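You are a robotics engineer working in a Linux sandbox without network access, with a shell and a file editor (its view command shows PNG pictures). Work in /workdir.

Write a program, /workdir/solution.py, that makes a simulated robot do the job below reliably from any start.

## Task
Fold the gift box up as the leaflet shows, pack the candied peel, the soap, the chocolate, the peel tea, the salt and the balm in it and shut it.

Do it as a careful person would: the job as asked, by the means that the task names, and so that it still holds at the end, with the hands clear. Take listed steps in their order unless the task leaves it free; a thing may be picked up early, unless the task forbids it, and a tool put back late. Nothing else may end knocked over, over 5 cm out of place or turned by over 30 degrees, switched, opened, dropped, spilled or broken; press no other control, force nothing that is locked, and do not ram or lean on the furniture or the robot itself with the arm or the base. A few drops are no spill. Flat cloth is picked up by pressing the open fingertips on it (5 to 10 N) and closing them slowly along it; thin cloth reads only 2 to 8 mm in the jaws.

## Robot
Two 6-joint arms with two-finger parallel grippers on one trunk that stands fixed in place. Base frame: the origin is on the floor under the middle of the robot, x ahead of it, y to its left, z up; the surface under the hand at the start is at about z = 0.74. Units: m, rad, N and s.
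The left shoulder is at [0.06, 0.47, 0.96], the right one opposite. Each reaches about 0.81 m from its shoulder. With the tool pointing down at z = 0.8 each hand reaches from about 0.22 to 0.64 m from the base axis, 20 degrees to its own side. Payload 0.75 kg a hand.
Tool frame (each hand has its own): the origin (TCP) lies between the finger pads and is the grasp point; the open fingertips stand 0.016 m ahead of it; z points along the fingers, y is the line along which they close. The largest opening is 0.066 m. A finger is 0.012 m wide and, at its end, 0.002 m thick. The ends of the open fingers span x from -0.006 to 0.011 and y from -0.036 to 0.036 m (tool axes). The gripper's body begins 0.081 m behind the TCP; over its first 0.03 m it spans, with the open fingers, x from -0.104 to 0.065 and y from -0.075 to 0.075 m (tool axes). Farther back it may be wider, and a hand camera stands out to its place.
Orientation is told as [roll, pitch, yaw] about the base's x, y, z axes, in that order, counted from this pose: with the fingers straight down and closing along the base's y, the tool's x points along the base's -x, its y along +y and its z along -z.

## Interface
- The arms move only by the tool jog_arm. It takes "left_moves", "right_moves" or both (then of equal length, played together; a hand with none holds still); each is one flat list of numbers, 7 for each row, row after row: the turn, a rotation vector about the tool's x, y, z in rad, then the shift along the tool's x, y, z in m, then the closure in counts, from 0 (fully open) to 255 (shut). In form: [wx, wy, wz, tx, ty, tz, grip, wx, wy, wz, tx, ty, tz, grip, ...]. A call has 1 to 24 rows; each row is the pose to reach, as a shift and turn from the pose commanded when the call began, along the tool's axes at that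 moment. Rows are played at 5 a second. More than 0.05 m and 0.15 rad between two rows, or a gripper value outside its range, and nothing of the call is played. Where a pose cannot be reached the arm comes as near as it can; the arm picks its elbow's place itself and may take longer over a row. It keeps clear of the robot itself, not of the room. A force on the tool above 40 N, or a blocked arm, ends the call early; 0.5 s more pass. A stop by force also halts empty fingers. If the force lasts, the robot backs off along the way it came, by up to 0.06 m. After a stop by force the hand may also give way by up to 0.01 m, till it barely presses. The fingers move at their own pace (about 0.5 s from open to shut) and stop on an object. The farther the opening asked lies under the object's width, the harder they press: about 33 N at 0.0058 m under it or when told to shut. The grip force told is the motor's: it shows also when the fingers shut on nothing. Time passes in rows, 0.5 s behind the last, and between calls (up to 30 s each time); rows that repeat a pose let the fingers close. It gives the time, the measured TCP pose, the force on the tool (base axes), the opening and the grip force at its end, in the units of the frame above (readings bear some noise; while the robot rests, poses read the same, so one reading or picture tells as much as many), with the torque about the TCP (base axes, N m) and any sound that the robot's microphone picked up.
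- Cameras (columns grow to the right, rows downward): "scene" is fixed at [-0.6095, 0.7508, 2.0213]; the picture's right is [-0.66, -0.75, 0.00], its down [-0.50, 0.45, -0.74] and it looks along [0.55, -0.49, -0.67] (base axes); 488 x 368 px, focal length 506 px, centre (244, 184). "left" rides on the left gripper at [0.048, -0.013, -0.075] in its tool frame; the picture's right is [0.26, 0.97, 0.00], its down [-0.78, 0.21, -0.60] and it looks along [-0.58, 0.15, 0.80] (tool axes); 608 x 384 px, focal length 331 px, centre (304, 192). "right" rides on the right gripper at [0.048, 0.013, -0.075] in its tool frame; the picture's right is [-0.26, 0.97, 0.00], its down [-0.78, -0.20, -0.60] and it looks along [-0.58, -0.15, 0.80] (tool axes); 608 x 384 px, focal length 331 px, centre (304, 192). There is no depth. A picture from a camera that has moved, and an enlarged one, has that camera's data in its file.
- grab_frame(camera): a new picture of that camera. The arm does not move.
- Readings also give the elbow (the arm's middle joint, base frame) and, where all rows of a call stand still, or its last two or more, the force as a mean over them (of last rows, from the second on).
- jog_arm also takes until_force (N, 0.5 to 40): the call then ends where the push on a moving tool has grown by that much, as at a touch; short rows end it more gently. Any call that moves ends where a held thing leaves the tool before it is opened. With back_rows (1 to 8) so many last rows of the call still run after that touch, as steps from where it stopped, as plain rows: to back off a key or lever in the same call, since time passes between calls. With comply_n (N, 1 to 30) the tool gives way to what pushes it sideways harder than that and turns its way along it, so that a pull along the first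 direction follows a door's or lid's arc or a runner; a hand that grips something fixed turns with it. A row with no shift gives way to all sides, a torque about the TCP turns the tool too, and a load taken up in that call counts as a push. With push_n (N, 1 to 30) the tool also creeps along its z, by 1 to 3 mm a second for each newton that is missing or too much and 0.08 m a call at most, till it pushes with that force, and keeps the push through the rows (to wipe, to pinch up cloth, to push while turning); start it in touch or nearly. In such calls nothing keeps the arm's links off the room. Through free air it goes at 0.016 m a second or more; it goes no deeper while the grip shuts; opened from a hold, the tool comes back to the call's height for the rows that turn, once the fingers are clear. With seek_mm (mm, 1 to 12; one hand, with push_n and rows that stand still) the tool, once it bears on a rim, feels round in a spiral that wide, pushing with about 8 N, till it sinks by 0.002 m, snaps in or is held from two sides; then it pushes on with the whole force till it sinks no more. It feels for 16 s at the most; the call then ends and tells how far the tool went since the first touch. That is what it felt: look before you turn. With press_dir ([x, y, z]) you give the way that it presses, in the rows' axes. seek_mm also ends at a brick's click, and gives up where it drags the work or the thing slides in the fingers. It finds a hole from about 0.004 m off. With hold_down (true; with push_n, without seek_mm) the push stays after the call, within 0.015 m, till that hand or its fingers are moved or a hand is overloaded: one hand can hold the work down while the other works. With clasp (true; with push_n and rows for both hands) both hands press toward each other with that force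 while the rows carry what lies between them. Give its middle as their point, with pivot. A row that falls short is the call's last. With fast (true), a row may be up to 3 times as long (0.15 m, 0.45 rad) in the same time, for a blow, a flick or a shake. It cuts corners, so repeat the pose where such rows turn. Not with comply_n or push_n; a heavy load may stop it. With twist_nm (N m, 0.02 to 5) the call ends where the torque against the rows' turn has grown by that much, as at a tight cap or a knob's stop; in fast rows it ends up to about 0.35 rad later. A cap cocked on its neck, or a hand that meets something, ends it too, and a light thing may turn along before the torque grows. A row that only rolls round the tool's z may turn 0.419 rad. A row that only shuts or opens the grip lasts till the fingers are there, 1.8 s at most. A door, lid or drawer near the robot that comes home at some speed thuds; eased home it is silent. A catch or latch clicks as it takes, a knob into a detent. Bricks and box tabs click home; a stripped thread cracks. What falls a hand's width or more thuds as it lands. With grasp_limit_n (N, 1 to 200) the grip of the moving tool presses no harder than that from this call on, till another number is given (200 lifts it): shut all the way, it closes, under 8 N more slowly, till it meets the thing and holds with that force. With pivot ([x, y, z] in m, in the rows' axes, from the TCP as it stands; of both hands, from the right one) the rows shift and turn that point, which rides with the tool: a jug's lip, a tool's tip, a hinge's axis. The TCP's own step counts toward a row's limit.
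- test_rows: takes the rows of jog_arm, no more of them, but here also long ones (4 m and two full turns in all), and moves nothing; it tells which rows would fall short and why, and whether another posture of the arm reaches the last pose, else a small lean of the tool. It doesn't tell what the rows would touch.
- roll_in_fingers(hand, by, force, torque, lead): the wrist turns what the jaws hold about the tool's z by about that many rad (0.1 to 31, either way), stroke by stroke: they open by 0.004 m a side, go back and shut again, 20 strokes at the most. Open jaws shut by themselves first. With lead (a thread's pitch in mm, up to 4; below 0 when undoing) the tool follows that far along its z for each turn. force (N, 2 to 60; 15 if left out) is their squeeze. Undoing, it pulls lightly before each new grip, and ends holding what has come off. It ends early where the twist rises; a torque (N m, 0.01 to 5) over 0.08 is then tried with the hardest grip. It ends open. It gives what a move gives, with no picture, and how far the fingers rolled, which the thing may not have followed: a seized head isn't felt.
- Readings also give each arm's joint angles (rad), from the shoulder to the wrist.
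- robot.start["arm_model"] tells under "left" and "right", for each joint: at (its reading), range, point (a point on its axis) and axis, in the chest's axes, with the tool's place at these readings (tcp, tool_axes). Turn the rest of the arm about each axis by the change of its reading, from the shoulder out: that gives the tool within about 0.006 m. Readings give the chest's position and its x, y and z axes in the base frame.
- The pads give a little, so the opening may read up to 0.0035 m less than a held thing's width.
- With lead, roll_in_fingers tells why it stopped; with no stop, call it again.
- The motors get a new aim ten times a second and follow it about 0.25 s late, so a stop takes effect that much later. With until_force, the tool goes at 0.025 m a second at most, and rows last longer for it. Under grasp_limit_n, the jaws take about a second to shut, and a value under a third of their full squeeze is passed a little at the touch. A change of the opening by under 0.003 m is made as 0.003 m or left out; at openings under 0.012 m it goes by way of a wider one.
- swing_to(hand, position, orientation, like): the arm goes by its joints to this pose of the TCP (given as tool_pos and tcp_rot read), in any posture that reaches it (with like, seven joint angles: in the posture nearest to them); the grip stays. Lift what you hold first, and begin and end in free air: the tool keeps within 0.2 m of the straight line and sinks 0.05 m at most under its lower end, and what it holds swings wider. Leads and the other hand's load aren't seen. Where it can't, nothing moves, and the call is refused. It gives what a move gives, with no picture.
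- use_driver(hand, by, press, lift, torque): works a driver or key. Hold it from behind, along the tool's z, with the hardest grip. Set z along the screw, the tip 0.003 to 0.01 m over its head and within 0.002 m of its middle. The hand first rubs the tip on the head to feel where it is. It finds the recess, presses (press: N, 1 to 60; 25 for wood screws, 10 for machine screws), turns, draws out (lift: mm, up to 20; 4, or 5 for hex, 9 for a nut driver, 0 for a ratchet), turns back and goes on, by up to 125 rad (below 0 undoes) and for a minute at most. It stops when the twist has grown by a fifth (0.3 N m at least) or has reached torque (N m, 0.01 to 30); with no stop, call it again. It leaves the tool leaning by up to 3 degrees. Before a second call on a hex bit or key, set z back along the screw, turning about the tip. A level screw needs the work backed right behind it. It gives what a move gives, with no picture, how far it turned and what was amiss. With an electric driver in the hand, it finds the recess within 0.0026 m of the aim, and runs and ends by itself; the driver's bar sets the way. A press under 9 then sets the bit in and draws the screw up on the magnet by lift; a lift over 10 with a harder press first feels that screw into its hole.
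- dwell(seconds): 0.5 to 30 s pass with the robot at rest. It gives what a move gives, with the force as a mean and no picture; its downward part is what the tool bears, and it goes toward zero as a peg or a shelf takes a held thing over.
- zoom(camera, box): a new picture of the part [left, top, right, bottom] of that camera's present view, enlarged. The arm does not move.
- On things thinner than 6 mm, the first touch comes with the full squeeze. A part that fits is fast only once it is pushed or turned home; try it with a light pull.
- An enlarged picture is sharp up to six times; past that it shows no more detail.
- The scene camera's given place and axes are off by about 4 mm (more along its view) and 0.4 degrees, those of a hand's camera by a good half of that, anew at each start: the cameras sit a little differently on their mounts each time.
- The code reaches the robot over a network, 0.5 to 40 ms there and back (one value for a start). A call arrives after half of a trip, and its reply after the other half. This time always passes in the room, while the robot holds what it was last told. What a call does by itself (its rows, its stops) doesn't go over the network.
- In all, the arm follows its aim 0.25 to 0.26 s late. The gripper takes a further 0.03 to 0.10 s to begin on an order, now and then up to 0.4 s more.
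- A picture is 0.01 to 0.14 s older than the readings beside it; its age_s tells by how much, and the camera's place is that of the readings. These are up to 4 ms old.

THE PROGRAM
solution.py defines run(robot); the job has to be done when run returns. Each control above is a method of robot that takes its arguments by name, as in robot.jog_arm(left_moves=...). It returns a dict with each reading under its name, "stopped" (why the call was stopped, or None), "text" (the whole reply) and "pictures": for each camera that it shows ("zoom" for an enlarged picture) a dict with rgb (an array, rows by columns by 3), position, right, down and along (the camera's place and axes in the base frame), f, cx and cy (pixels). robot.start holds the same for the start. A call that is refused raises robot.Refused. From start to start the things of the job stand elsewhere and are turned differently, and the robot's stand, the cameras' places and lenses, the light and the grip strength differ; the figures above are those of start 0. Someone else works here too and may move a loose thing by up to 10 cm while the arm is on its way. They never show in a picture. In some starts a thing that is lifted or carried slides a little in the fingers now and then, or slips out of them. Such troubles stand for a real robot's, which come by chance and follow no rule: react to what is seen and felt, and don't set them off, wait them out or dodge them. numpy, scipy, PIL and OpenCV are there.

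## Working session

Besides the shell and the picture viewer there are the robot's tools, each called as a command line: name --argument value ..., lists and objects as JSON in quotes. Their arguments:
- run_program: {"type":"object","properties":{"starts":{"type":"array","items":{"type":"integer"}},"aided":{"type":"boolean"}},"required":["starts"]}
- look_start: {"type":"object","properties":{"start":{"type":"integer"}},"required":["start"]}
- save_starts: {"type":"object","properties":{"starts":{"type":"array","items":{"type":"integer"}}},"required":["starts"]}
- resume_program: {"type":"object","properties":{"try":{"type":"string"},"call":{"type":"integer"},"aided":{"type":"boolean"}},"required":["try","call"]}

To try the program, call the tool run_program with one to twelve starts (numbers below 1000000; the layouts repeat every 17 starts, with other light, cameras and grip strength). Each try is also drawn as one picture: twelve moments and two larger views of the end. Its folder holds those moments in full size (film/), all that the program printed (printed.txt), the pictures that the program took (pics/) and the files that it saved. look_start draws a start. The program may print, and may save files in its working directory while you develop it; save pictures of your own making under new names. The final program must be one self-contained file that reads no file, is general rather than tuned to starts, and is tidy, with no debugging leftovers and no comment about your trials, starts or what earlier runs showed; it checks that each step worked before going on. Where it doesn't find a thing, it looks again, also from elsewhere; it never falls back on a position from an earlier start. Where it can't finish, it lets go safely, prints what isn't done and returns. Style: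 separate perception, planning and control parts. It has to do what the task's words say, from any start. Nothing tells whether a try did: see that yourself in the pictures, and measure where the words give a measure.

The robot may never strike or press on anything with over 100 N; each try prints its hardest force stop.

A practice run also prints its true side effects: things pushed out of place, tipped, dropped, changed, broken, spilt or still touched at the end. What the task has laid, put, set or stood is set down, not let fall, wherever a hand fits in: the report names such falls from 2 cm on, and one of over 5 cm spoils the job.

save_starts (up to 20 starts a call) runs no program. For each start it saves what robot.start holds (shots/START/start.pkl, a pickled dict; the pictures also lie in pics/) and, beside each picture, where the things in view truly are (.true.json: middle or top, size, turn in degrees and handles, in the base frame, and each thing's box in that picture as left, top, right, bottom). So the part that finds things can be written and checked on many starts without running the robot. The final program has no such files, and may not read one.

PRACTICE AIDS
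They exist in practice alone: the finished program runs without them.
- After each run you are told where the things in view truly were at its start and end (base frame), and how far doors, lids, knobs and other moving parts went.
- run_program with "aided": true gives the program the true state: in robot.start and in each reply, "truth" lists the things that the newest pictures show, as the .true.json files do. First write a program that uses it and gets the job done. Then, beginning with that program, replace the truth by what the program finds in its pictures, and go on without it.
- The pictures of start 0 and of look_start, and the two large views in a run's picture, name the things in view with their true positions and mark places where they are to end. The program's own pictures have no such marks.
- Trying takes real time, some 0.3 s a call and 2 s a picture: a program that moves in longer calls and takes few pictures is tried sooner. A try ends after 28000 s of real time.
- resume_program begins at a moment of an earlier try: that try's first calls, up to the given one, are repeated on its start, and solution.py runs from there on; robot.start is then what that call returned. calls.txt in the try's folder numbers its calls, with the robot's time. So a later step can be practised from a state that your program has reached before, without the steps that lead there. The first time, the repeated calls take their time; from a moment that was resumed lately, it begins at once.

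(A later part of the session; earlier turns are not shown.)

run_program --starts '[214,215,216,217,218,219,220,221,222,223]' --aided true

```text
start 214: the program ran to its end; ended at 1695 s after 1086 calls; force stops 0; side effects: none; picture: runs/104_start214/film.png
truly, at the start (base frame, m): gift box middle [0.428, 0.044, 0.741], turned -16.0 degrees; candied peel middle [0.308, -0.198, 0.749], turned -66.0 degrees; gift box inside top [0.428, 0.045, 0.743], turned -16.0 degrees; soap middle [0.424, -0.257, 0.749], turned -59.0 degrees; chocolate middle [0.573, -0.305, 0.748], turned -68.0 degrees; peel tea middle [0.324, -0.322, 0.749], turned -48.0 degrees; salt middle [0.442, -0.396, 0.749], turned -65.0 degrees; balm middle [0.574, -0.399, 0.748], turned -69.0 degrees; gift box left front ear middle [0.279, -0.026, 0.741], turned to -0.0 degrees (shut 90.0, open 0.0); gift box left side middle [0.309, 0.078, 0.741], turned to 0.0 degrees (shut 90.0, open 0.0); gift box front wall middle [0.398, -0.062, 0.741], turned to -0.0 degrees (shut 90.0, open 0.0); gift box wall top middle [0.389, -0.091, 0.741], turned to -0.0 degrees (shut 90.0, open 0.0); gift box inner wall middle [0.381, -0.12, 0.741], turned to -0.0 degrees (shut 90.0, open 0.0); gift box left back ear middle [0.338, 0.181, 0.741], turned to 0.0 degrees (shut 90.0, open 0.0); gift box back wall middle [0.458, 0.149, 0.741], turned to -0.0 degrees (shut 90.0, open 0.0); gift box right front ear middle [0.518, -0.094, 0.741], turned to -0.0 degrees (shut 90.0, open 0.0)
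truly, at the end (base frame, m): gift box middle [0.353, -0.025, 0.741], turned 0.0 degrees; candied peel middle [0.412, -0.05, 0.752], turned -178.0 degrees; gift box inside top [0.353, -0.024, 0.743], turned 0.0 degrees; soap middle [0.3, -0.052, 0.752], turned 1.0 degrees; chocolate middle [0.354, 0.007, 0.751], turned 0.0 degrees; peel tea middle [0.411, 0.007, 0.752], turned -47.0 degrees; salt middle [0.296, 0.004, 0.752], turned -77.0 degrees; gift box wall top middle [0.353, -0.104, 0.797], turned to 81.6 degrees (shut 90.0, open 0.0); gift box front wall middle [0.353, -0.107, 0.769], turned to 89.5 degrees (shut 90.0, open 0.0); gift box inner wall middle [0.353, -0.1, 0.77], turned to 97.6 degrees (shut 90.0, open 0.0); gift box lid flap middle [0.353, -0.096, 0.771], turned to 86.6 degrees (shut 90.0, open 0.0); gift box back wall middle [0.353, 0.057, 0.769], turned to 87.8 degrees (shut 90.0, open 0.0); gift box left back ear middle [0.286, 0.053, 0.769], turned to 89.7 degrees (shut 90.0, open 0.0); gift box right back ear middle [0.421, 0.053, 0.769], turned to 89.7 degrees (shut 90.0, open 0.0); gift box lid middle [0.353, -0.018, 0.795], turned to 93.2 degrees (shut 90.0, open 0.0); gift box left lid wing middle [0.262, -0.021, 0.774], turned to 93.0 degrees (shut 90.0, open 0.0)
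truly, parts that move: gift box left front ear turns from 90 (shut) to 0 (open) degrees: -0 at the start, -24.7 to 154.8 on the way, 89.6 at the end; gift box left side turns from 90 (shut) to 0 (open) degrees: 0 at the start, 0 to 146.6 on the way, 89.4 at the end; gift box front wall turns from 90 (shut) to 0 (open) degrees: -0 at the start, -3.4 to 90.6 on the way, 89.5 at the end; gift box wall top turns from 90 (shut) to 0 (open) degrees: -0 at the start, -0.2 to 83.1 on the way, 81.6 at the end; gift box inner wall turns from 90 (shut) to 0 (open) degrees: -0 at the start, -0 to 130.4 on the way, 97.6 at the end; gift box left back ear turns from 90 (shut) to 0 (open) degrees: 0 at the start, -25 to 154.7 on the way, 89.7 at the end; gift box back wall turns from 90 (shut) to 0 (open) degrees: -0 at the start, -1.3 to 90.5 on the way, 87.8 at the end; gift box right front ear turns from 90 (shut) to 0 (open) degrees: -0 at the start, -40.3 to 149.8 on the way, 89.6 at the end

start 215: the program ran to its end; ended at 1714 s after 1058 calls; force stops 0; side effects: none; picture: runs/104_start215/film.png
truly, at the start (base frame, m): gift box middle [0.399, 0.06, 0.741], turned 14.0 degrees; candied peel middle [0.353, -0.23, 0.749], turned -71.0 degrees; gift box inside top [0.398, 0.061, 0.743], turned 14.0 degrees; soap middle [0.479, -0.242, 0.749], turned -123.0 degrees; chocolate middle [0.572, -0.156, 0.748], turned -77.0 degrees; peel tea middle [0.299, -0.372, 0.749], turned -97.0 degrees; salt middle [0.419, -0.365, 0.749], turned -114.0 degrees; balm middle [0.607, -0.331, 0.748], turned -76.0 degrees; gift box left side middle [0.278, 0.029, 0.741], turned to 0.0 degrees (shut 90.0, open 0.0); gift box left front ear middle [0.305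, -0.075, 0.741], turned to -0.0 degrees (shut 90.0, open 0.0); gift box front wall middle [0.426, -0.046, 0.741], turned to -0.0 degrees (shut 90.0, open 0.0); gift box wall top middle [0.433, -0.076, 0.741], turned to -0.0 degrees (shut 90.0, open 0.0); gift box left back ear middle [0.252, 0.133, 0.741], turned to 0.0 degrees (shut 90.0, open 0.0); gift box inner wall middle [0.441, -0.106, 0.741], turned to -0.0 degrees (shut 90.0, open 0.0); gift box back wall middle [0.372, 0.166, 0.741], turned to -0.0 degrees (shut 90.0, open 0.0); gift box right side middle [0.519, 0.09, 0.741], turned to 0.0 degrees (shut 90.0, open 0.0)
truly, at the end (base frame, m): gift box middle [0.36, -0.019, 0.741], turned 0.0 degrees; candied peel middle [0.415, -0.045, 0.752], turned -179.0 degrees; gift box inside top [0.36, -0.017, 0.743], turned 0.0 degrees; soap middle [0.306, -0.045, 0.752], turned -179.0 degrees; chocolate middle [0.358, 0.013, 0.751], turned 180.0 degrees; peel tea middle [0.418, 0.012, 0.752], turned 180.0 degrees; salt middle [0.301, 0.012, 0.752], turned -131.0 degrees; balm middle [0.359, -0.044, 0.751], turned -120.0 degrees; gift box wall top middle [0.359, -0.097, 0.797], turned to 80.3 degrees (shut 90.0, open 0.0); gift box front wall middle [0.359, -0.1, 0.769], turned to 89.6 degrees (shut 90.0, open 0.0); gift box inner wall middle [0.359, -0.093, 0.771], turned to 98.9 degrees (shut 90.0, open 0.0); gift box back wall middle [0.36, 0.064, 0.769], turned to 87.8 degrees (shut 90.0, open 0.0); gift box left back ear middle [0.292, 0.06, 0.769], turned to 89.7 degrees (shut 90.0, open 0.0); gift box right back ear middle [0.427, 0.06, 0.769], turned to 89.5 degrees (shut 90.0, open 0.0); gift box lid middle [0.36, -0.012, 0.794], turned to 93.7 degrees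 (shut 90.0, open 0.0); gift box left side middle [0.263, -0.018, 0.769], turned to 89.5 degrees (shut 90.0, open 0.0)
truly, parts that move: gift box left side turns from 90 (shut) to 0 (open) degrees: 0 at the start, 0 to 147.6 on the way, 89.5 at the end; gift box left front ear turns from 90 (shut) to 0 (open) degrees: -0 at the start, -27.8 to 154.9 on the way, 89.6 at the end; gift box front wall turns from 90 (shut) to 0 (open) degrees: -0 at the start, -2.5 to 90.6 on the way, 89.6 at the end; gift box wall top turns from 90 (shut) to 0 (open) degrees: -0 at the start, -0.2 to 82.1 on the way, 80.3 at the end; gift box left back ear turns from 90 (shut) to 0 (open) degrees: 0 at the start, -27.8 to 155 on the way, 89.7 at the end; gift box inner wall turns from 90 (shut) to 0 (open) degrees: -0 at the start, -0 to 130.5 on the way, 98.9 at the end; gift box back wall turns from 90 (shut) to 0 (open) degrees: -0 at the start, -0.3 to 90.5 on the way, 87.8 at the end; gift box right side turns from 90 (shut) to 0 (open) degrees: 0 at the start, 0 to 151.5 on the way, 89.4 at the end

start 216: the program ran to its end; ended at 1718 s after 1060 calls; force stops 0; side effects: none; picture: runs/104_start216/film.png
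truly, at the start (base frame, m): gift box middle [0.421, 0.048, 0.741], turned 34.0 degrees; candied peel middle [0.304, -0.248, 0.749], turned -97.0 degrees; gift box inside top [0.42, 0.049, 0.743], turned 34.0 degrees; soap middle [0.474, -0.271, 0.749], turned -92.0 degrees; chocolate middle [0.569, -0.226, 0.748], turned -63.0 degrees; peel tea middle [0.312, -0.329, 0.749], turned -111.0 degrees; salt middle [0.436, -0.361, 0.749], turned -113.0 degrees; balm middle [0.533, -0.36, 0.748], turned -56.0 degrees; gift box left side middle [0.318, -0.021, 0.741], turned to 0.0 degrees (shut 90.0, open 0.0); gift box left back ear middle [0.258, 0.068, 0.741], turned to 0.0 degrees (shut 90.0, open 0.0); gift box back wall middle [0.36, 0.139, 0.741], turned to -0.0 degrees (shut 90.0, open 0.0); gift box left front ear middle [0.378, -0.111, 0.741], turned to -0.0 degrees (shut 90.0, open 0.0); gift box left lid wing middle [0.206, 0.165, 0.741], turned to 0.0 degrees (shut 90.0, open 0.0); gift box front wall middle [0.482, -0.043, 0.741], turned to -0.0 degrees (shut 90.0, open 0.0); gift box lid middle [0.302, 0.225, 0.741], turned to -0.0 degrees (shut 90.0, open 0.0); gift box wall top middle [0.499, -0.068, 0.741], turned to -0.0 degrees (shut 90.0, open 0.0)
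truly, at the end (base frame, m): gift box middle [0.366, -0.022, 0.741], turned -1.0 degrees; candied peel middle [0.422, -0.048, 0.752], turned 179.0 degrees; gift box inside top [0.366, -0.02, 0.743], turned -1.0 degrees; soap middle [0.31, -0.047, 0.752], turned 180.0 degrees; chocolate middle [0.371, 0.012, 0.751], turned 0.0 degrees; peel tea middle [0.427, 0.008, 0.752], turned -82.0 degrees; salt middle [0.307, 0.009, 0.752], turned -132.0 degrees; balm middle [0.368, -0.046, 0.751], turned -71.0 degrees; gift box wall top middle [0.365, -0.1, 0.797], turned to 79.0 degrees (shut 90.0, open 0.0); gift box front wall middle [0.365, -0.104, 0.769], turned to 89.6 degrees (shut 90.0, open 0.0); gift box inner wall middle [0.365, -0.096, 0.771], turned to 100.1 degrees (shut 90.0, open 0.0); gift box back wall middle [0.367, 0.061, 0.769], turned to 87.8 degrees (shut 90.0, open 0.0); gift box left back ear middle [0.299, 0.057, 0.769], turned to 89.8 degrees (shut 90.0, open 0.0); gift box right back ear middle [0.434, 0.056, 0.769], turned to 89.8 degrees (shut 90.0, open 0.0); gift box lid middle [0.366, -0.015, 0.794], turned to 93.8 degrees (shut 90.0, open 0.0); gift box left side middle [0.269, -0.021, 0.769], turned to 89.6 degrees (shut 90.0, open 0.0)
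truly, parts that move: gift box left side turns from 90 (shut) to 0 (open) degrees: 0 at the start, 0 to 148.4 on the way, 89.6 at the end; gift box left back ear turns from 90 (shut) to 0 (open) degrees: 0 at the start, -28.8 to 155.3 on the way, 89.8 at the end; gift box back wall turns from 90 (shut) to 0 (open) degrees: -0 at the start, -0.7 to 90.5 on the way, 87.8 at the end; gift box left front ear turns from 90 (shut) to 0 (open) degrees: -0 at the start, -28.3 to 155 on the way, 89.6 at the end; gift box left lid wing turns from 90 (shut) to 0 (open) degrees: 0 at the start, 0 to 157.2 on the way, 92.7 at the end; gift box front wall turns from 90 (shut) to 0 (open) degrees: -0 at the start, -3.1 to 90.6 on the way, 89.6 at the end; gift box lid turns from 90 (shut) to 0 (open) degrees: -0 at the start, -0.1 to 93.8 on the way, 93.8 at the end; gift box wall top turns from 90 (shut) to 0 (open) degrees: -0 at the start, -0.2 to 80.8 on the way, 79 at the end

start 217: the program ran to its end; ended at 1754 s after 1102 calls; force stops 0; side effects: none; picture: runs/104_start217/film.png
truly, at the start (base frame, m): gift box middle [0.395, 0.057, 0.741], turned -19.0 degrees; candied peel middle [0.309, -0.191, 0.749], turned -110.0 degrees; gift box inside top [0.396, 0.059, 0.743], turned -19.0 degrees; soap middle [0.437, -0.241, 0.749], turned -74.0 degrees; chocolate middle [0.509, -0.238, 0.748], turned -64.0 degrees; peel tea middle [0.384, -0.36, 0.749], turned -59.0 degrees; salt middle [0.473, -0.399, 0.749], turned -68.0 degrees; balm middle [0.543, -0.327, 0.748], turned -88.0 degrees; gift box front wall middle [0.359, -0.046, 0.741], turned to -0.0 degrees (shut 90.0, open 0.0); gift box wall top middle [0.349, -0.075, 0.741],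 turned to -0.0 degrees (shut 90.0, open 0.0); gift box inner wall middle [0.339, -0.104, 0.741], turned to -0.0 degrees (shut 90.0, open 0.0); gift box left front ear middle [0.243, -0.003, 0.741], turned to -0.0 degrees (shut 90.0, open 0.0); gift box left side middle [0.278, 0.098, 0.741], turned to 0.0 degrees (shut 90.0, open 0.0); gift box right front ear middle [0.477, -0.085, 0.741], turned to -0.0 degrees (shut 90.0, open 0.0); gift box right side middle [0.513, 0.016, 0.741], turned to 0.0 degrees (shut 90.0, open 0.0); gift box back wall middle [0.431, 0.16, 0.741], turned to -0.0 degrees (shut 90.0, open 0.0)
truly, at the end (base frame, m): gift box middle [0.358, -0.021, 0.741], turned 0.0 degrees; candied peel middle [0.414, -0.045, 0.752], turned -179.0 degrees; gift box inside top [0.358, -0.019, 0.743], turned 0.0 degrees; soap middle [0.302, -0.048, 0.752], turned -179.0 degrees; chocolate middle [0.362, 0.013, 0.751], turned -179.0 degrees; peel tea middle [0.415, 0.012, 0.752], turned -47.0 degrees; salt middle [0.303, 0.008, 0.752], turned -78.0 degrees; balm middle [0.357, -0.045, 0.751], turned -104.0 degrees; gift box wall top middle [0.359, -0.1, 0.797], turned to 83.9 degrees (shut 90.0, open 0.0); gift box front wall middle [0.359, -0.103, 0.769], turned to 89.5 degrees (shut 90.0, open 0.0); gift box inner wall middle [0.359, -0.096, 0.77], turned to 95.3 degrees (shut 90.0, open 0.0); gift box back wall middle [0.358, 0.062, 0.769], turned to 87.8 degrees (shut 90.0, open 0.0); gift box left back ear middle [0.291, 0.057, 0.769], turned to 89.6 degrees (shut 90.0, open 0.0); gift box right back ear middle [0.425, 0.058, 0.769], turned to 89.5 degrees (shut 90.0, open 0.0); gift box lid middle [0.358, -0.014, 0.794], turned to 93.9 degrees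 (shut 90.0, open 0.0); gift box left side middle [0.262, -0.021, 0.769], turned to 89.6 degrees (shut 90.0, open 0.0)
truly, parts that move: gift box front wall turns from 90 (shut) to 0 (open) degrees: -0 at the start, -3.1 to 90.5 on the way, 89.5 at the end; gift box wall top turns from 90 (shut) to 0 (open) degrees: -0 at the start, -0.3 to 85.8 on the way, 83.9 at the end; gift box inner wall turns from 90 (shut) to 0 (open) degrees: -0 at the start, -0 to 134.4 on the way, 95.3 at the end; gift box left front ear turns from 90 (shut) to 0 (open) degrees: -0 at the start, -27.8 to 155.8 on the way, 89.6 at the end; gift box left side turns from 90 (shut) to 0 (open) degrees: 0 at the start, 0 to 147.7 on the way, 89.6 at the end; gift box right front ear turns from 90 (shut) to 0 (open) degrees: -0 at the start, -41.2 to 151.1 on the way, 89.6 at the end; gift box right side turns from 90 (shut) to 0 (open) degrees: 0 at the start, 0 to 151.4 on the way, 89.2 at the end; gift box back wall turns from 90 (shut) to 0 (open) degrees: -0 at the start, -1.1 to 90.5 on the way, 87.8 at the end

start 218: the program ran to its end; ended at 1574 s after 994 calls; force stops 0; side effects: none; picture: runs/104_start218/film.png
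truly, at the start (base frame, m): gift box middle [0.449, 0.036, 0.741], turned 6.0 degrees; candied peel middle [0.337, -0.272, 0.749], turned -93.0 degrees; gift box inside top [0.449, 0.038, 0.743], turned 6.0 degrees; soap middle [0.433, -0.247, 0.749], turned -82.0 degrees; chocolate middle [0.549, -0.245, 0.748], turned -107.0 degrees; peel tea middle [0.297, -0.384, 0.749], turned -77.0 degrees; salt middle [0.418, -0.355, 0.749], turned -74.0 degrees; balm middle [0.594, -0.359, 0.748], turned -74.0 degrees; gift box left front ear middle [0.336, -0.083, 0.741], turned to -0.0 degrees (shut 90.0, open 0.0); gift box left side middle [0.325, 0.024, 0.741], turned to 0.0 degrees (shut 90.0, open 0.0); gift box left back ear middle [0.315, 0.131, 0.741], turned to 0.0 degrees (shut 90.0, open 0.0); gift box front wall middle [0.46, -0.072, 0.741], turned to -0.0 degrees (shut 90.0, open 0.0); gift box wall top middle [0.463, -0.103, 0.741], turned to -0.0 degrees (shut 90.0, open 0.0); gift box inner wall middle [0.466, -0.133, 0.741], turned to -0.0 degrees (shut 90.0, open 0.0); gift box back wall middle [0.438, 0.145, 0.741], turned to -0.0 degrees (shut 90.0, open 0.0); gift box left lid wing middle [0.315, 0.241, 0.741], turned to 0.0 degrees (shut 90.0, open 0.0)
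truly, at the end (base frame, m): gift box middle [0.354, -0.017, 0.741], turned 0.0 degrees; candied peel middle [0.414, -0.041, 0.752], turned -179.0 degrees; gift box inside top [0.354, -0.016, 0.743], turned 0.0 degrees; soap middle [0.301, -0.045, 0.752], turned -179.0 degrees; chocolate middle [0.355, 0.016, 0.751], turned -180.0 degrees; peel tea middle [0.411, 0.013, 0.752], turned -157.0 degrees; salt middle [0.299, 0.012, 0.752], turned -90.0 degrees; balm middle [0.355, -0.041, 0.751], turned -26.0 degrees; gift box wall top middle [0.354, -0.096, 0.797], turned to 79.5 degrees (shut 90.0, open 0.0); gift box front wall middle [0.354, -0.099, 0.769], turned to 89.6 degrees (shut 90.0, open 0.0); gift box inner wall middle [0.354, -0.092, 0.771], turned to 99.6 degrees (shut 90.0, open 0.0); gift box lid flap middle [0.354, -0.087, 0.769], turned to 85.8 degrees (shut 90.0, open 0.0); gift box back wall middle [0.354, 0.065, 0.769], turned to 87.8 degrees (shut 90.0, open 0.0); gift box left back ear middle [0.287, 0.061, 0.769], turned to 89.5 degrees (shut 90.0, open 0.0); gift box right back ear middle [0.421, 0.061, 0.769], turned to 89.5 degrees (shut 90.0, open 0.0); gift box lid middle [0.354, -0.01, 0.794], turned to 94.0 degrees (shut 90.0, open 0.0)
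truly, parts that move: gift box left front ear turns from 90 (shut) to 0 (open) degrees: -0 at the start, -31.6 to 155.2 on the way, 89.6 at the end; gift box left side turns from 90 (shut) to 0 (open) degrees: 0 at the start, 0 to 149.1 on the way, 89.9 at the end; gift box left back ear turns from 90 (shut) to 0 (open) degrees: 0 at the start, -32.1 to 155.3 on the way, 89.5 at the end; gift box front wall turns from 90 (shut) to 0 (open) degrees: -0 at the start, -5.6 to 90.5 on the way, 89.6 at the end; gift box wall top turns from 90 (shut) to 0 (open) degrees: -0 at the start, -0.2 to 81.5 on the way, 79.5 at the end; gift box inner wall turns from 90 (shut) to 0 (open) degrees: -0 at the start, -0 to 137.6 on the way, 99.6 at the end; gift box back wall turns from 90 (shut) to 0 (open) degrees: -0 at the start, -0.8 to 90.5 on the way, 87.8 at the end; gift box left lid wing turns from 90 (shut) to 0 (open) degrees: 0 at the start, 0 to 160.1 on the way, 93.8 at the end

start 219: the program ran to its end; ended at 1762 s after 1152 calls; force stops 0; side effects: none; picture: runs/104_start219/film.png
truly, at the start (base frame, m): gift box middle [0.409, 0.053, 0.741], turned -34.0 degrees; candied peel middle [0.326, -0.24, 0.749], turned -54.0 degrees; gift box inside top [0.41, 0.054, 0.743], turned -34.0 degrees; soap middle [0.411, -0.225, 0.749], turned -84.0 degrees; chocolate middle [0.552, -0.191, 0.748], turned -80.0 degrees; salt middle [0.457, -0.362, 0.749], turned -79.0 degrees; balm middle [0.539, -0.351, 0.748], turned -91.0 degrees; gift box left front ear middle [0.246, 0.033, 0.741], turned to -0.0 degrees (shut 90.0, open 0.0); gift box front wall middle [0.347, -0.038, 0.741], turned to -0.0 degrees (shut 90.0, open 0.0); gift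 box wall top middle [0.33, -0.063, 0.741], turned to -0.0 degrees (shut 90.0, open 0.0); gift box left side middle [0.306, 0.122, 0.741], turned to 0.0 degrees (shut 90.0, open 0.0); gift box inner wall middle [0.313, -0.088, 0.741], turned to -0.0 degrees (shut 90.0, open 0.0); gift box right front ear middle [0.451, -0.106, 0.741], turned to -0.0 degrees (shut 90.0, open 0.0); gift box left back ear middle [0.366, 0.211, 0.741], turned to 0.0 degrees (shut 90.0, open 0.0); gift box back wall middle [0.47, 0.143, 0.741], turned to -0.0 degrees (shut 90.0, open 0.0); gift box right side middle [0.511, -0.017, 0.741], turned to 0.0 degrees (shut 90.0, open 0.0)
truly, at the end (base frame, m): gift box middle [0.354, -0.025, 0.741], turned 0.0 degrees; candied peel middle [0.411, -0.052, 0.752], turned -178.0 degrees; gift box inside top [0.354, -0.024, 0.743], turned 0.0 degrees; soap middle [0.297, -0.053, 0.752], turned -179.0 degrees; chocolate middle [0.354, 0.005, 0.751], turned 180.0 degrees; peel tea middle [0.412, 0.005, 0.752], turned -93.0 degrees; salt middle [0.296, 0.004, 0.752], turned -93.0 degrees; balm middle [0.358, -0.05, 0.751], turned -104.0 degrees; gift box wall top middle [0.354, -0.104, 0.797], turned to 79.4 degrees (shut 90.0, open 0.0); gift box front wall middle [0.354, -0.107, 0.769], turned to 89.6 degrees (shut 90.0, open 0.0); gift box inner wall middle [0.354, -0.1, 0.771], turned to 99.7 degrees (shut 90.0, open 0.0); gift box back wall middle [0.354, 0.057, 0.769], turned to 87.8 degrees (shut 90.0, open 0.0); gift box left back ear middle [0.286, 0.053, 0.769], turned to 89.7 degrees (shut 90.0, open 0.0); gift box right back ear middle [0.421, 0.053, 0.769], turned to 89.7 degrees (shut 90.0, open 0.0); gift box lid middle [0.354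, -0.018, 0.795], turned to 93.3 degrees (shut 90.0, open 0.0); gift box left side middle [0.257, -0.026, 0.769], turned to 89.5 degrees (shut 90.0, open 0.0)
truly, parts that move: gift box left front ear turns from 90 (shut) to 0 (open) degrees: -0 at the start, -22.6 to 155.4 on the way, 89.6 at the end; gift box front wall turns from 90 (shut) to 0 (open) degrees: -0 at the start, -4.8 to 90.6 on the way, 89.6 at the end; gift box wall top turns from 90 (shut) to 0 (open) degrees: -0 at the start, -0.2 to 81 on the way, 79.4 at the end; gift box left side turns from 90 (shut) to 0 (open) degrees: 0 at the start, 0 to 146.1 on the way, 89.5 at the end; gift box inner wall turns from 90 (shut) to 0 (open) degrees: -0 at the start, -0 to 130.8 on the way, 99.7 at the end; gift box right front ear turns from 90 (shut) to 0 (open) degrees: -0 at the start, -43 to 149.2 on the way, 89.6 at the end; gift box left back ear turns from 90 (shut) to 0 (open) degrees: 0 at the start, -22.9 to 155.2 on the way, 89.7 at the end; gift box back wall turns from 90 (shut) to 0 (open) degrees: -0 at the start, -1.4 to 90.5 on the way, 87.8 at the end

start 220: the program ran to its end; ended at 1639 s after 1041 calls; force stops 0; side effects: none; picture: runs/104_start220/film.png
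truly, at the start (base frame, m): gift box middle [0.45, 0.056, 0.741], turned -10.0 degrees; candied peel middle [0.372, -0.277, 0.749], turned -108.0 degrees; gift box inside top [0.45, 0.058, 0.743], turned -10.0 degrees; soap middle [0.462, -0.286, 0.749], turned -101.0 degrees; chocolate middle [0.545, -0.204, 0.748], turned -91.0 degrees; peel tea middle [0.298, -0.327, 0.749], turned -92.0 degrees; salt middle [0.442, -0.394, 0.749], turned -105.0 degrees; balm middle [0.617, -0.294, 0.748], turned -106.0 degrees; gift box left front ear middle [0.309, -0.028, 0.741], turned to -0.0 degrees (shut 90.0, open 0.0); gift box left side middle [0.328, 0.077, 0.741], turned to 0.0 degrees (shut 90.0, open 0.0); gift box front wall middle [0.431, -0.052, 0.741], turned to -0.0 degrees (shut 90.0, open 0.0); gift box wall top middle [0.426, -0.082, 0.741], turned to -0.0 degrees (shut 90.0, open 0.0); gift box inner wall middle [0.42, -0.112, 0.741], turned to -0.0 degrees (shut 90.0, open 0.0); gift box left back ear middle [0.347, 0.183, 0.741], turned to 0.0 degrees (shut 90.0, open 0.0); gift box back wall middle [0.469, 0.164, 0.741], turned to -0.0 degrees (shut 90.0, open 0.0); gift box right front ear middle [0.553, -0.072, 0.741], turned to -0.0 degrees (shut 90.0, open 0.0)
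truly, at the end (base frame, m): gift box middle [0.357, -0.019, 0.741], turned 0.0 degrees; candied peel middle [0.413, -0.044, 0.752], turned -179.0 degrees; gift box inside top [0.357, -0.017, 0.743], turned 0.0 degrees; soap middle [0.302, -0.048, 0.752], turned -179.0 degrees; chocolate middle [0.36, 0.013, 0.751], turned -180.0 degrees; peel tea middle [0.414, 0.012, 0.752], turned -63.0 degrees; salt middle [0.304, 0.011, 0.752], turned -115.0 degrees; balm middle [0.356, -0.045, 0.751], turned -154.0 degrees; gift box wall top middle [0.357, -0.097, 0.797], turned to 79.7 degrees (shut 90.0, open 0.0); gift box front wall middle [0.357, -0.101, 0.769], turned to 89.6 degrees (shut 90.0, open 0.0); gift box inner wall middle [0.357, -0.094, 0.771], turned to 99.5 degrees (shut 90.0, open 0.0); gift box back wall middle [0.357, 0.064, 0.769], turned to 87.8 degrees (shut 90.0, open 0.0); gift box left back ear middle [0.29, 0.059, 0.769], turned to 89.7 degrees (shut 90.0, open 0.0); gift box right back ear middle [0.424, 0.06, 0.769], turned to 89.7 degrees (shut 90.0, open 0.0); gift box lid middle [0.357, -0.012, 0.794], turned to 94.0 degrees (shut 90.0, open 0.0); gift box left side middle [0.26, -0.019, 0.769], turned to 89.6 degrees (shut 90.0, open 0.0)
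truly, parts that move: gift box left front ear turns from 90 (shut) to 0 (open) degrees: -0 at the start, -21.6 to 155.3 on the way, 89.6 at the end; gift box left side turns from 90 (shut) to 0 (open) degrees: 0 at the start, 0 to 145.5 on the way, 89.6 at the end; gift box front wall turns from 90 (shut) to 0 (open) degrees: -0 at the start, -1.9 to 90.6 on the way, 89.6 at the end; gift box wall top turns from 90 (shut) to 0 (open) degrees: -0 at the start, -0.2 to 81.3 on the way, 79.7 at the end; gift box inner wall turns from 90 (shut) to 0 (open) degrees: -0 at the start, -0 to 132.3 on the way, 99.5 at the end; gift box left back ear turns from 90 (shut) to 0 (open) degrees: 0 at the start, -21.8 to 155 on the way, 89.7 at the end; gift box back wall turns from 90 (shut) to 0 (open) degrees: -0 at the start, -0.9 to 90.5 on the way, 87.8 at the end; gift box right front ear turns from 90 (shut) to 0 (open) degrees: -0 at the start, -39.1 to 153.6 on the way, 89.6 at the end

start 221: the program ran to its end; ended at 1763 s after 1141 calls; force stops 0; side effects: none; picture: runs/104_start221/film.png
truly, at the start (base frame, m): gift box middle [0.389, 0.055, 0.741], turned 5.0 degrees; candied peel middle [0.307, -0.25, 0.749], turned -78.0 degrees; gift box inside top [0.389, 0.056, 0.743], turned 5.0 degrees; soap middle [0.458, -0.26, 0.749], turned -114.0 degrees; chocolate middle [0.572, -0.211, 0.748], turned -71.0 degrees; peel tea middle [0.346, -0.36, 0.749], turned -88.0 degrees; salt middle [0.421, -0.405, 0.749], turned -118.0 degrees; balm middle [0.502, -0.364, 0.748], turned -120.0 degrees; gift box left side middle [0.265, 0.044, 0.741], turned to -0.0 degrees (shut 90.0, open 0.0); gift box left front ear middle [0.274,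 -0.063, 0.741], turned to -0.0 degrees (shut 90.0, open 0.0); gift box front wall middle [0.398, -0.054, 0.741], turned to -0.0 degrees (shut 90.0, open 0.0); gift box left back ear middle [0.256, 0.151, 0.741], turned to 0.0 degrees (shut 90.0, open 0.0); gift box wall top middle [0.401, -0.085, 0.741], turned to -0.0 degrees (shut 90.0, open 0.0); gift box inner wall middle [0.403, -0.115, 0.741], turned to -0.0 degrees (shut 90.0, open 0.0); gift box back wall middle [0.38, 0.163, 0.741], turned to -0.0 degrees (shut 90.0, open 0.0); gift box right side middle [0.512, 0.065, 0.741], turned to 0.0 degrees (shut 90.0, open 0.0)
truly, at the end (base frame, m): gift box middle [0.362, -0.02, 0.741], turned -1.0 degrees; candied peel middle [0.419, -0.047, 0.752], turned -180.0 degrees; gift box inside top [0.362, -0.018, 0.743], turned -1.0 degrees; soap middle [0.307, -0.044, 0.752], turned -179.0 degrees; chocolate middle [0.363, 0.013, 0.751], turned -1.0 degrees; peel tea middle [0.42, 0.009, 0.752], turned -50.0 degrees; salt middle [0.31, 0.012, 0.752], turned -159.0 degrees; balm middle [0.363, -0.045, 0.751], turned -134.0 degrees; gift box wall top middle [0.36, -0.098, 0.796], turned to 91.5 degrees (shut 90.0, open 0.0); gift box front wall middle [0.36, -0.102, 0.769], turned to 89.5 degrees (shut 90.0, open 0.0); gift box inner wall middle [0.36, -0.095, 0.769], turned to 87.8 degrees (shut 90.0, open 0.0); gift box back wall middle [0.363, 0.063, 0.769], turned to 87.8 degrees (shut 90.0, open 0.0); gift box left back ear middle [0.295, 0.06, 0.769], turned to 89.5 degrees (shut 90.0, open 0.0); gift box right back ear middle [0.43, 0.057, 0.769], turned to 89.6 degrees (shut 90.0, open 0.0); gift box lid middle [0.362, -0.013, 0.795], turned to 93.5 degrees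 (shut 90.0, open 0.0); gift box left side middle [0.265, -0.018, 0.769], turned to 89.6 degrees (shut 90.0, open 0.0)
truly, parts that move: gift box left side turns from 90 (shut) to 0 (open) degrees: -0 at the start, -0 to 147.8 on the way, 89.6 at the end; gift box left front ear turns from 90 (shut) to 0 (open) degrees: -0 at the start, -27.8 to 154.9 on the way, 89.6 at the end; gift box front wall turns from 90 (shut) to 0 (open) degrees: -0 at the start, -2.1 to 90.5 on the way, 89.5 at the end; gift box left back ear turns from 90 (shut) to 0 (open) degrees: 0 at the start, -27.8 to 154.7 on the way, 89.5 at the end; gift box wall top turns from 90 (shut) to 0 (open) degrees: -0 at the start, -0.2 to 93.3 on the way, 91.5 at the end; gift box inner wall turns from 90 (shut) to 0 (open) degrees: -0 at the start, -0 to 134.6 on the way, 87.8 at the end; gift box back wall turns from 90 (shut) to 0 (open) degrees: -0 at the start, -0.3 to 90.5 on the way, 87.8 at the end; gift box right side turns from 90 (shut) to 0 (open) degrees: 0 at the start, 0 to 150.5 on the way, 89.6 at the end

start 222: the program ran to its end; ended at 1682 s after 1086 calls; force stops 1, the hardest at 43 N; side effects: none; picture: runs/104_start222/film.png
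truly, at the start (base frame, m): gift box middle [0.421, 0.021, 0.741], turned 11.0 degrees; candied peel middle [0.346, -0.233, 0.749], turned -97.0 degrees; gift box inside top [0.421, 0.022, 0.743], turned 11.0 degrees; soap middle [0.449, -0.249, 0.749], turned -114.0 degrees; chocolate middle [0.554, -0.25, 0.748], turned -62.0 degrees; peel tea middle [0.351, -0.367, 0.749], turned -64.0 degrees; salt middle [0.451, -0.364, 0.749], turned -63.0 degrees; balm middle [0.546, -0.335, 0.748], turned -86.0 degrees; gift box left side middle [0.299, -0.003, 0.741], turned to 0.0 degrees (shut 90.0, open 0.0); gift box left back ear middle [0.279, 0.103, 0.741], turned to 0.0 degrees (shut 90.0, open 0.0); gift box left front ear middle [0.32, -0.109, 0.741], turned to -0.0 degrees (shut 90.0, open 0.0); gift box back wall middle [0.4, 0.128, 0.741], turned to -0.0 degrees (shut 90.0, open 0.0); gift box front wall middle [0.442, -0.087, 0.741], turned to -0.0 degrees (shut 90.0, open 0.0); gift box left lid wing middle [0.269, 0.212, 0.741], turned to 0.0 degrees (shut 90.0, open 0.0); gift box wall top middle [0.448, -0.117, 0.741], turned to -0.0 degrees (shut 90.0, open 0.0); gift box inner wall middle [0.453, -0.147, 0.741], turned to -0.0 degrees (shut 90.0, open 0.0)
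truly, at the end (base frame, m): gift box middle [0.358, -0.027, 0.741], turned -2.0 degrees; candied peel middle [0.415, -0.054, 0.752], turned 179.0 degrees; gift box inside top [0.358, -0.025, 0.743], turned -2.0 degrees; soap middle [0.301, -0.053, 0.752], turned 179.0 degrees; chocolate middle [0.359, 0.005, 0.751], turned -2.0 degrees; peel tea middle [0.417, 0.002, 0.752], turned -46.0 degrees; salt middle [0.304, 0.004, 0.752], turned -80.0 degrees; balm middle [0.359, -0.049, 0.751], turned -132.0 degrees; gift box wall top middle [0.356, -0.106, 0.797], turned to 80.0 degrees (shut 90.0, open 0.0); gift box front wall middle [0.356, -0.109, 0.769], turned to 89.6 degrees (shut 90.0, open 0.0); gift box inner wall middle [0.356, -0.102, 0.771], turned to 99.2 degrees (shut 90.0, open 0.0); gift box back wall middle [0.361, 0.055, 0.769], turned to 87.8 degrees (shut 90.0, open 0.0); gift box left back ear middle [0.293, 0.053, 0.769], turned to 89.5 degrees (shut 90.0, open 0.0); gift box right back ear middle [0.428, 0.049, 0.769], turned to 89.7 degrees (shut 90.0, open 0.0); gift box lid middle [0.358, -0.02, 0.794], turned to 93.7 degrees (shut 90.0, open 0.0); gift box left side middle [0.261, -0.024, 0.769], turned to 89.5 degrees (shut 90.0, open 0.0)
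truly, parts that move: gift box left side turns from 90 (shut) to 0 (open) degrees: 0 at the start, 0 to 148 on the way, 89.5 at the end; gift box left back ear turns from 90 (shut) to 0 (open) degrees: 0 at the start, -27.8 to 155.4 on the way, 89.5 at the end; gift box left front ear turns from 90 (shut) to 0 (open) degrees: -0 at the start, -27.8 to 155.7 on the way, 89.6 at the end; gift box back wall turns from 90 (shut) to 0 (open) degrees: -0 at the start, -1.1 to 90.5 on the way, 87.8 at the end; gift box front wall turns from 90 (shut) to 0 (open) degrees: -0 at the start, -2.8 to 90.5 on the way, 89.6 at the end; gift box left lid wing turns from 90 (shut) to 0 (open) degrees: 0 at the start, 0 to 155.2 on the way, 91.3 at the end; gift box wall top turns from 90 (shut) to 0 (open) degrees: -0 at the start, -0.2 to 81.7 on the way, 80 at the end; gift box inner wall turns from 90 (shut) to 0 (open) degrees: -0 at the start, -0 to 132.6 on the way, 99.2 at the end

start 223: the program ran to its end; ended at 1522 s after 928 calls; force stops 0; side effects: none; picture: runs/104_start223/film.png
truly, at the start (base frame, m): gift box middle [0.44, 0.025, 0.741], turned -17.0 degrees; candied peel middle [0.309, -0.199, 0.749], turned -111.0 degrees; gift box inside top [0.44, 0.027, 0.743], turned -17.0 degrees; soap middle [0.463, -0.271, 0.749], turned -102.0 degrees; chocolate middle [0.562, -0.198, 0.748], turned -105.0 degrees; peel tea middle [0.315, -0.298, 0.749], turned -112.0 degrees; salt middle [0.437, -0.386, 0.749], turned -81.0 degrees; balm middle [0.535, -0.369, 0.748], turned -60.0 degrees; gift box left side middle [0.321, 0.061, 0.741], turned to 0.0 degrees (shut 90.0, open 0.0); gift box left front ear middle [0.29, -0.042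, 0.741], turned to -0.0 degrees (shut 90.0, open 0.0); gift box front wall middle [0.409, -0.079, 0.741], turned to -0.0 degrees (shut 90.0, open 0.0); gift box wall top middle [0.4, -0.109, 0.741], turned to -0.0 degrees (shut 90.0, open 0.0); gift box left back ear middle [0.352, 0.164, 0.741], turned to 0.0 degrees (shut 90.0, open 0.0); gift box inner wall middle [0.391, -0.138, 0.741], turned to -0.0 degrees (shut 90.0, open 0.0); gift box back wall middle [0.471, 0.13, 0.741], turned to -0.0 degrees (shut 90.0, open 0.0); gift box right side middle [0.559, -0.01, 0.741], turned to 0.0 degrees (shut 90.0, open 0.0)
truly, at the end (base frame, m): gift box middle [0.362, -0.022, 0.741], turned 0.0 degrees; candied peel middle [0.417, -0.048, 0.752], turned -179.0 degrees; gift box inside top [0.362, -0.02, 0.743], turned 0.0 degrees; soap middle [0.309, -0.051, 0.752], turned -179.0 degrees; chocolate middle [0.363, 0.01, 0.751], turned 180.0 degrees; peel tea middle [0.42, 0.01, 0.752], turned -86.0 degrees; salt middle [0.309, 0.007, 0.752], turned -93.0 degrees; balm middle [0.363, -0.046, 0.751], turned -71.0 degrees; gift box wall top middle [0.362, -0.1, 0.797], turned to 78.8 degrees (shut 90.0, open 0.0); gift box front wall middle [0.362, -0.104, 0.769], turned to 89.6 degrees (shut 90.0, open 0.0); gift box inner wall middle [0.362, -0.096, 0.771], turned to 100.4 degrees (shut 90.0, open 0.0); gift box back wall middle [0.362, 0.061, 0.769], turned to 87.8 degrees (shut 90.0, open 0.0); gift box left back ear middle [0.294, 0.056, 0.769], turned to 89.8 degrees (shut 90.0, open 0.0); gift box right back ear middle [0.429, 0.057, 0.769], turned to 89.8 degrees (shut 90.0, open 0.0); gift box lid middle [0.362, -0.015, 0.794], turned to 93.9 degrees (shut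 90.0, open 0.0); gift box left side middle [0.265, -0.022, 0.769], turned to 89.6 degrees (shut 90.0, open 0.0)
truly, parts that move: gift box left side turns from 90 (shut) to 0 (open) degrees: 0 at the start, 0 to 146.9 on the way, 89.6 at the end; gift box left front ear turns from 90 (shut) to 0 (open) degrees: -0 at the start, -25.5 to 155.4 on the way, 89.6 at the end; gift box front wall turns from 90 (shut) to 0 (open) degrees: -0 at the start, -2.7 to 90.6 on the way, 89.6 at the end; gift box wall top turns from 90 (shut) to 0 (open) degrees: -0 at the start, -0.2 to 80.4 on the way, 78.8 at the end; gift box left back ear turns from 90 (shut) to 0 (open) degrees: 0 at the start, -25.8 to 155.6 on the way, 89.8 at the end; gift box inner wall turns from 90 (shut) to 0 (open) degrees: -0 at the start, -0 to 130.3 on the way, 100.4 at the end; gift box back wall turns from 90 (shut) to 0 (open) degrees: -0 at the start, -0.4 to 90.5 on the way, 87.8 at the end; gift box right side turns from 90 (shut) to 0 (open) degrees: 0 at the start, 0 to 150.4 on the way, 88.8 at the end
```

```bash
cd /workdir && ls && cat dev/build.py && wc -l src/*.py && python3 dev/build.py && wc -l solution.py
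```

```text
dev
m.png
m_scene.png
pics
runs
shots
solution.py
src
src_v1
src_v2
src_v3
src_v4
src_v5
start0
import glob,re,ast,subprocess
s='\n'.join(open(f).read() for f in sorted(glob.glob('/workdir/src/*.py')))
s=s.replace('    def note(self, text):\n        pass\n\n','')
s=re.sub(r'^ *self\.note(_fit|_gift)?\(.*\n','',s,flags=re.M)
s=s.replace('except Failed as why:\n            self.stand_off','except Failed:\n            self.stand_off')
ast.parse(s); assert 'note' not in s
open('/workdir/solution.py','w').write(s)
print(len(s.splitlines()),'lines; long:',[i+1 for i,l in enumerate(s.splitlines()) if len(l)>120])
  387 src/a_geometry.py
  447 src/b_perception.py
  262 src/c_control.py
  350 src/d_planning.py
  591 src/e_job.py
 2037 total
1992 lines; long: [1677, 1832]
1992 solution.py
```

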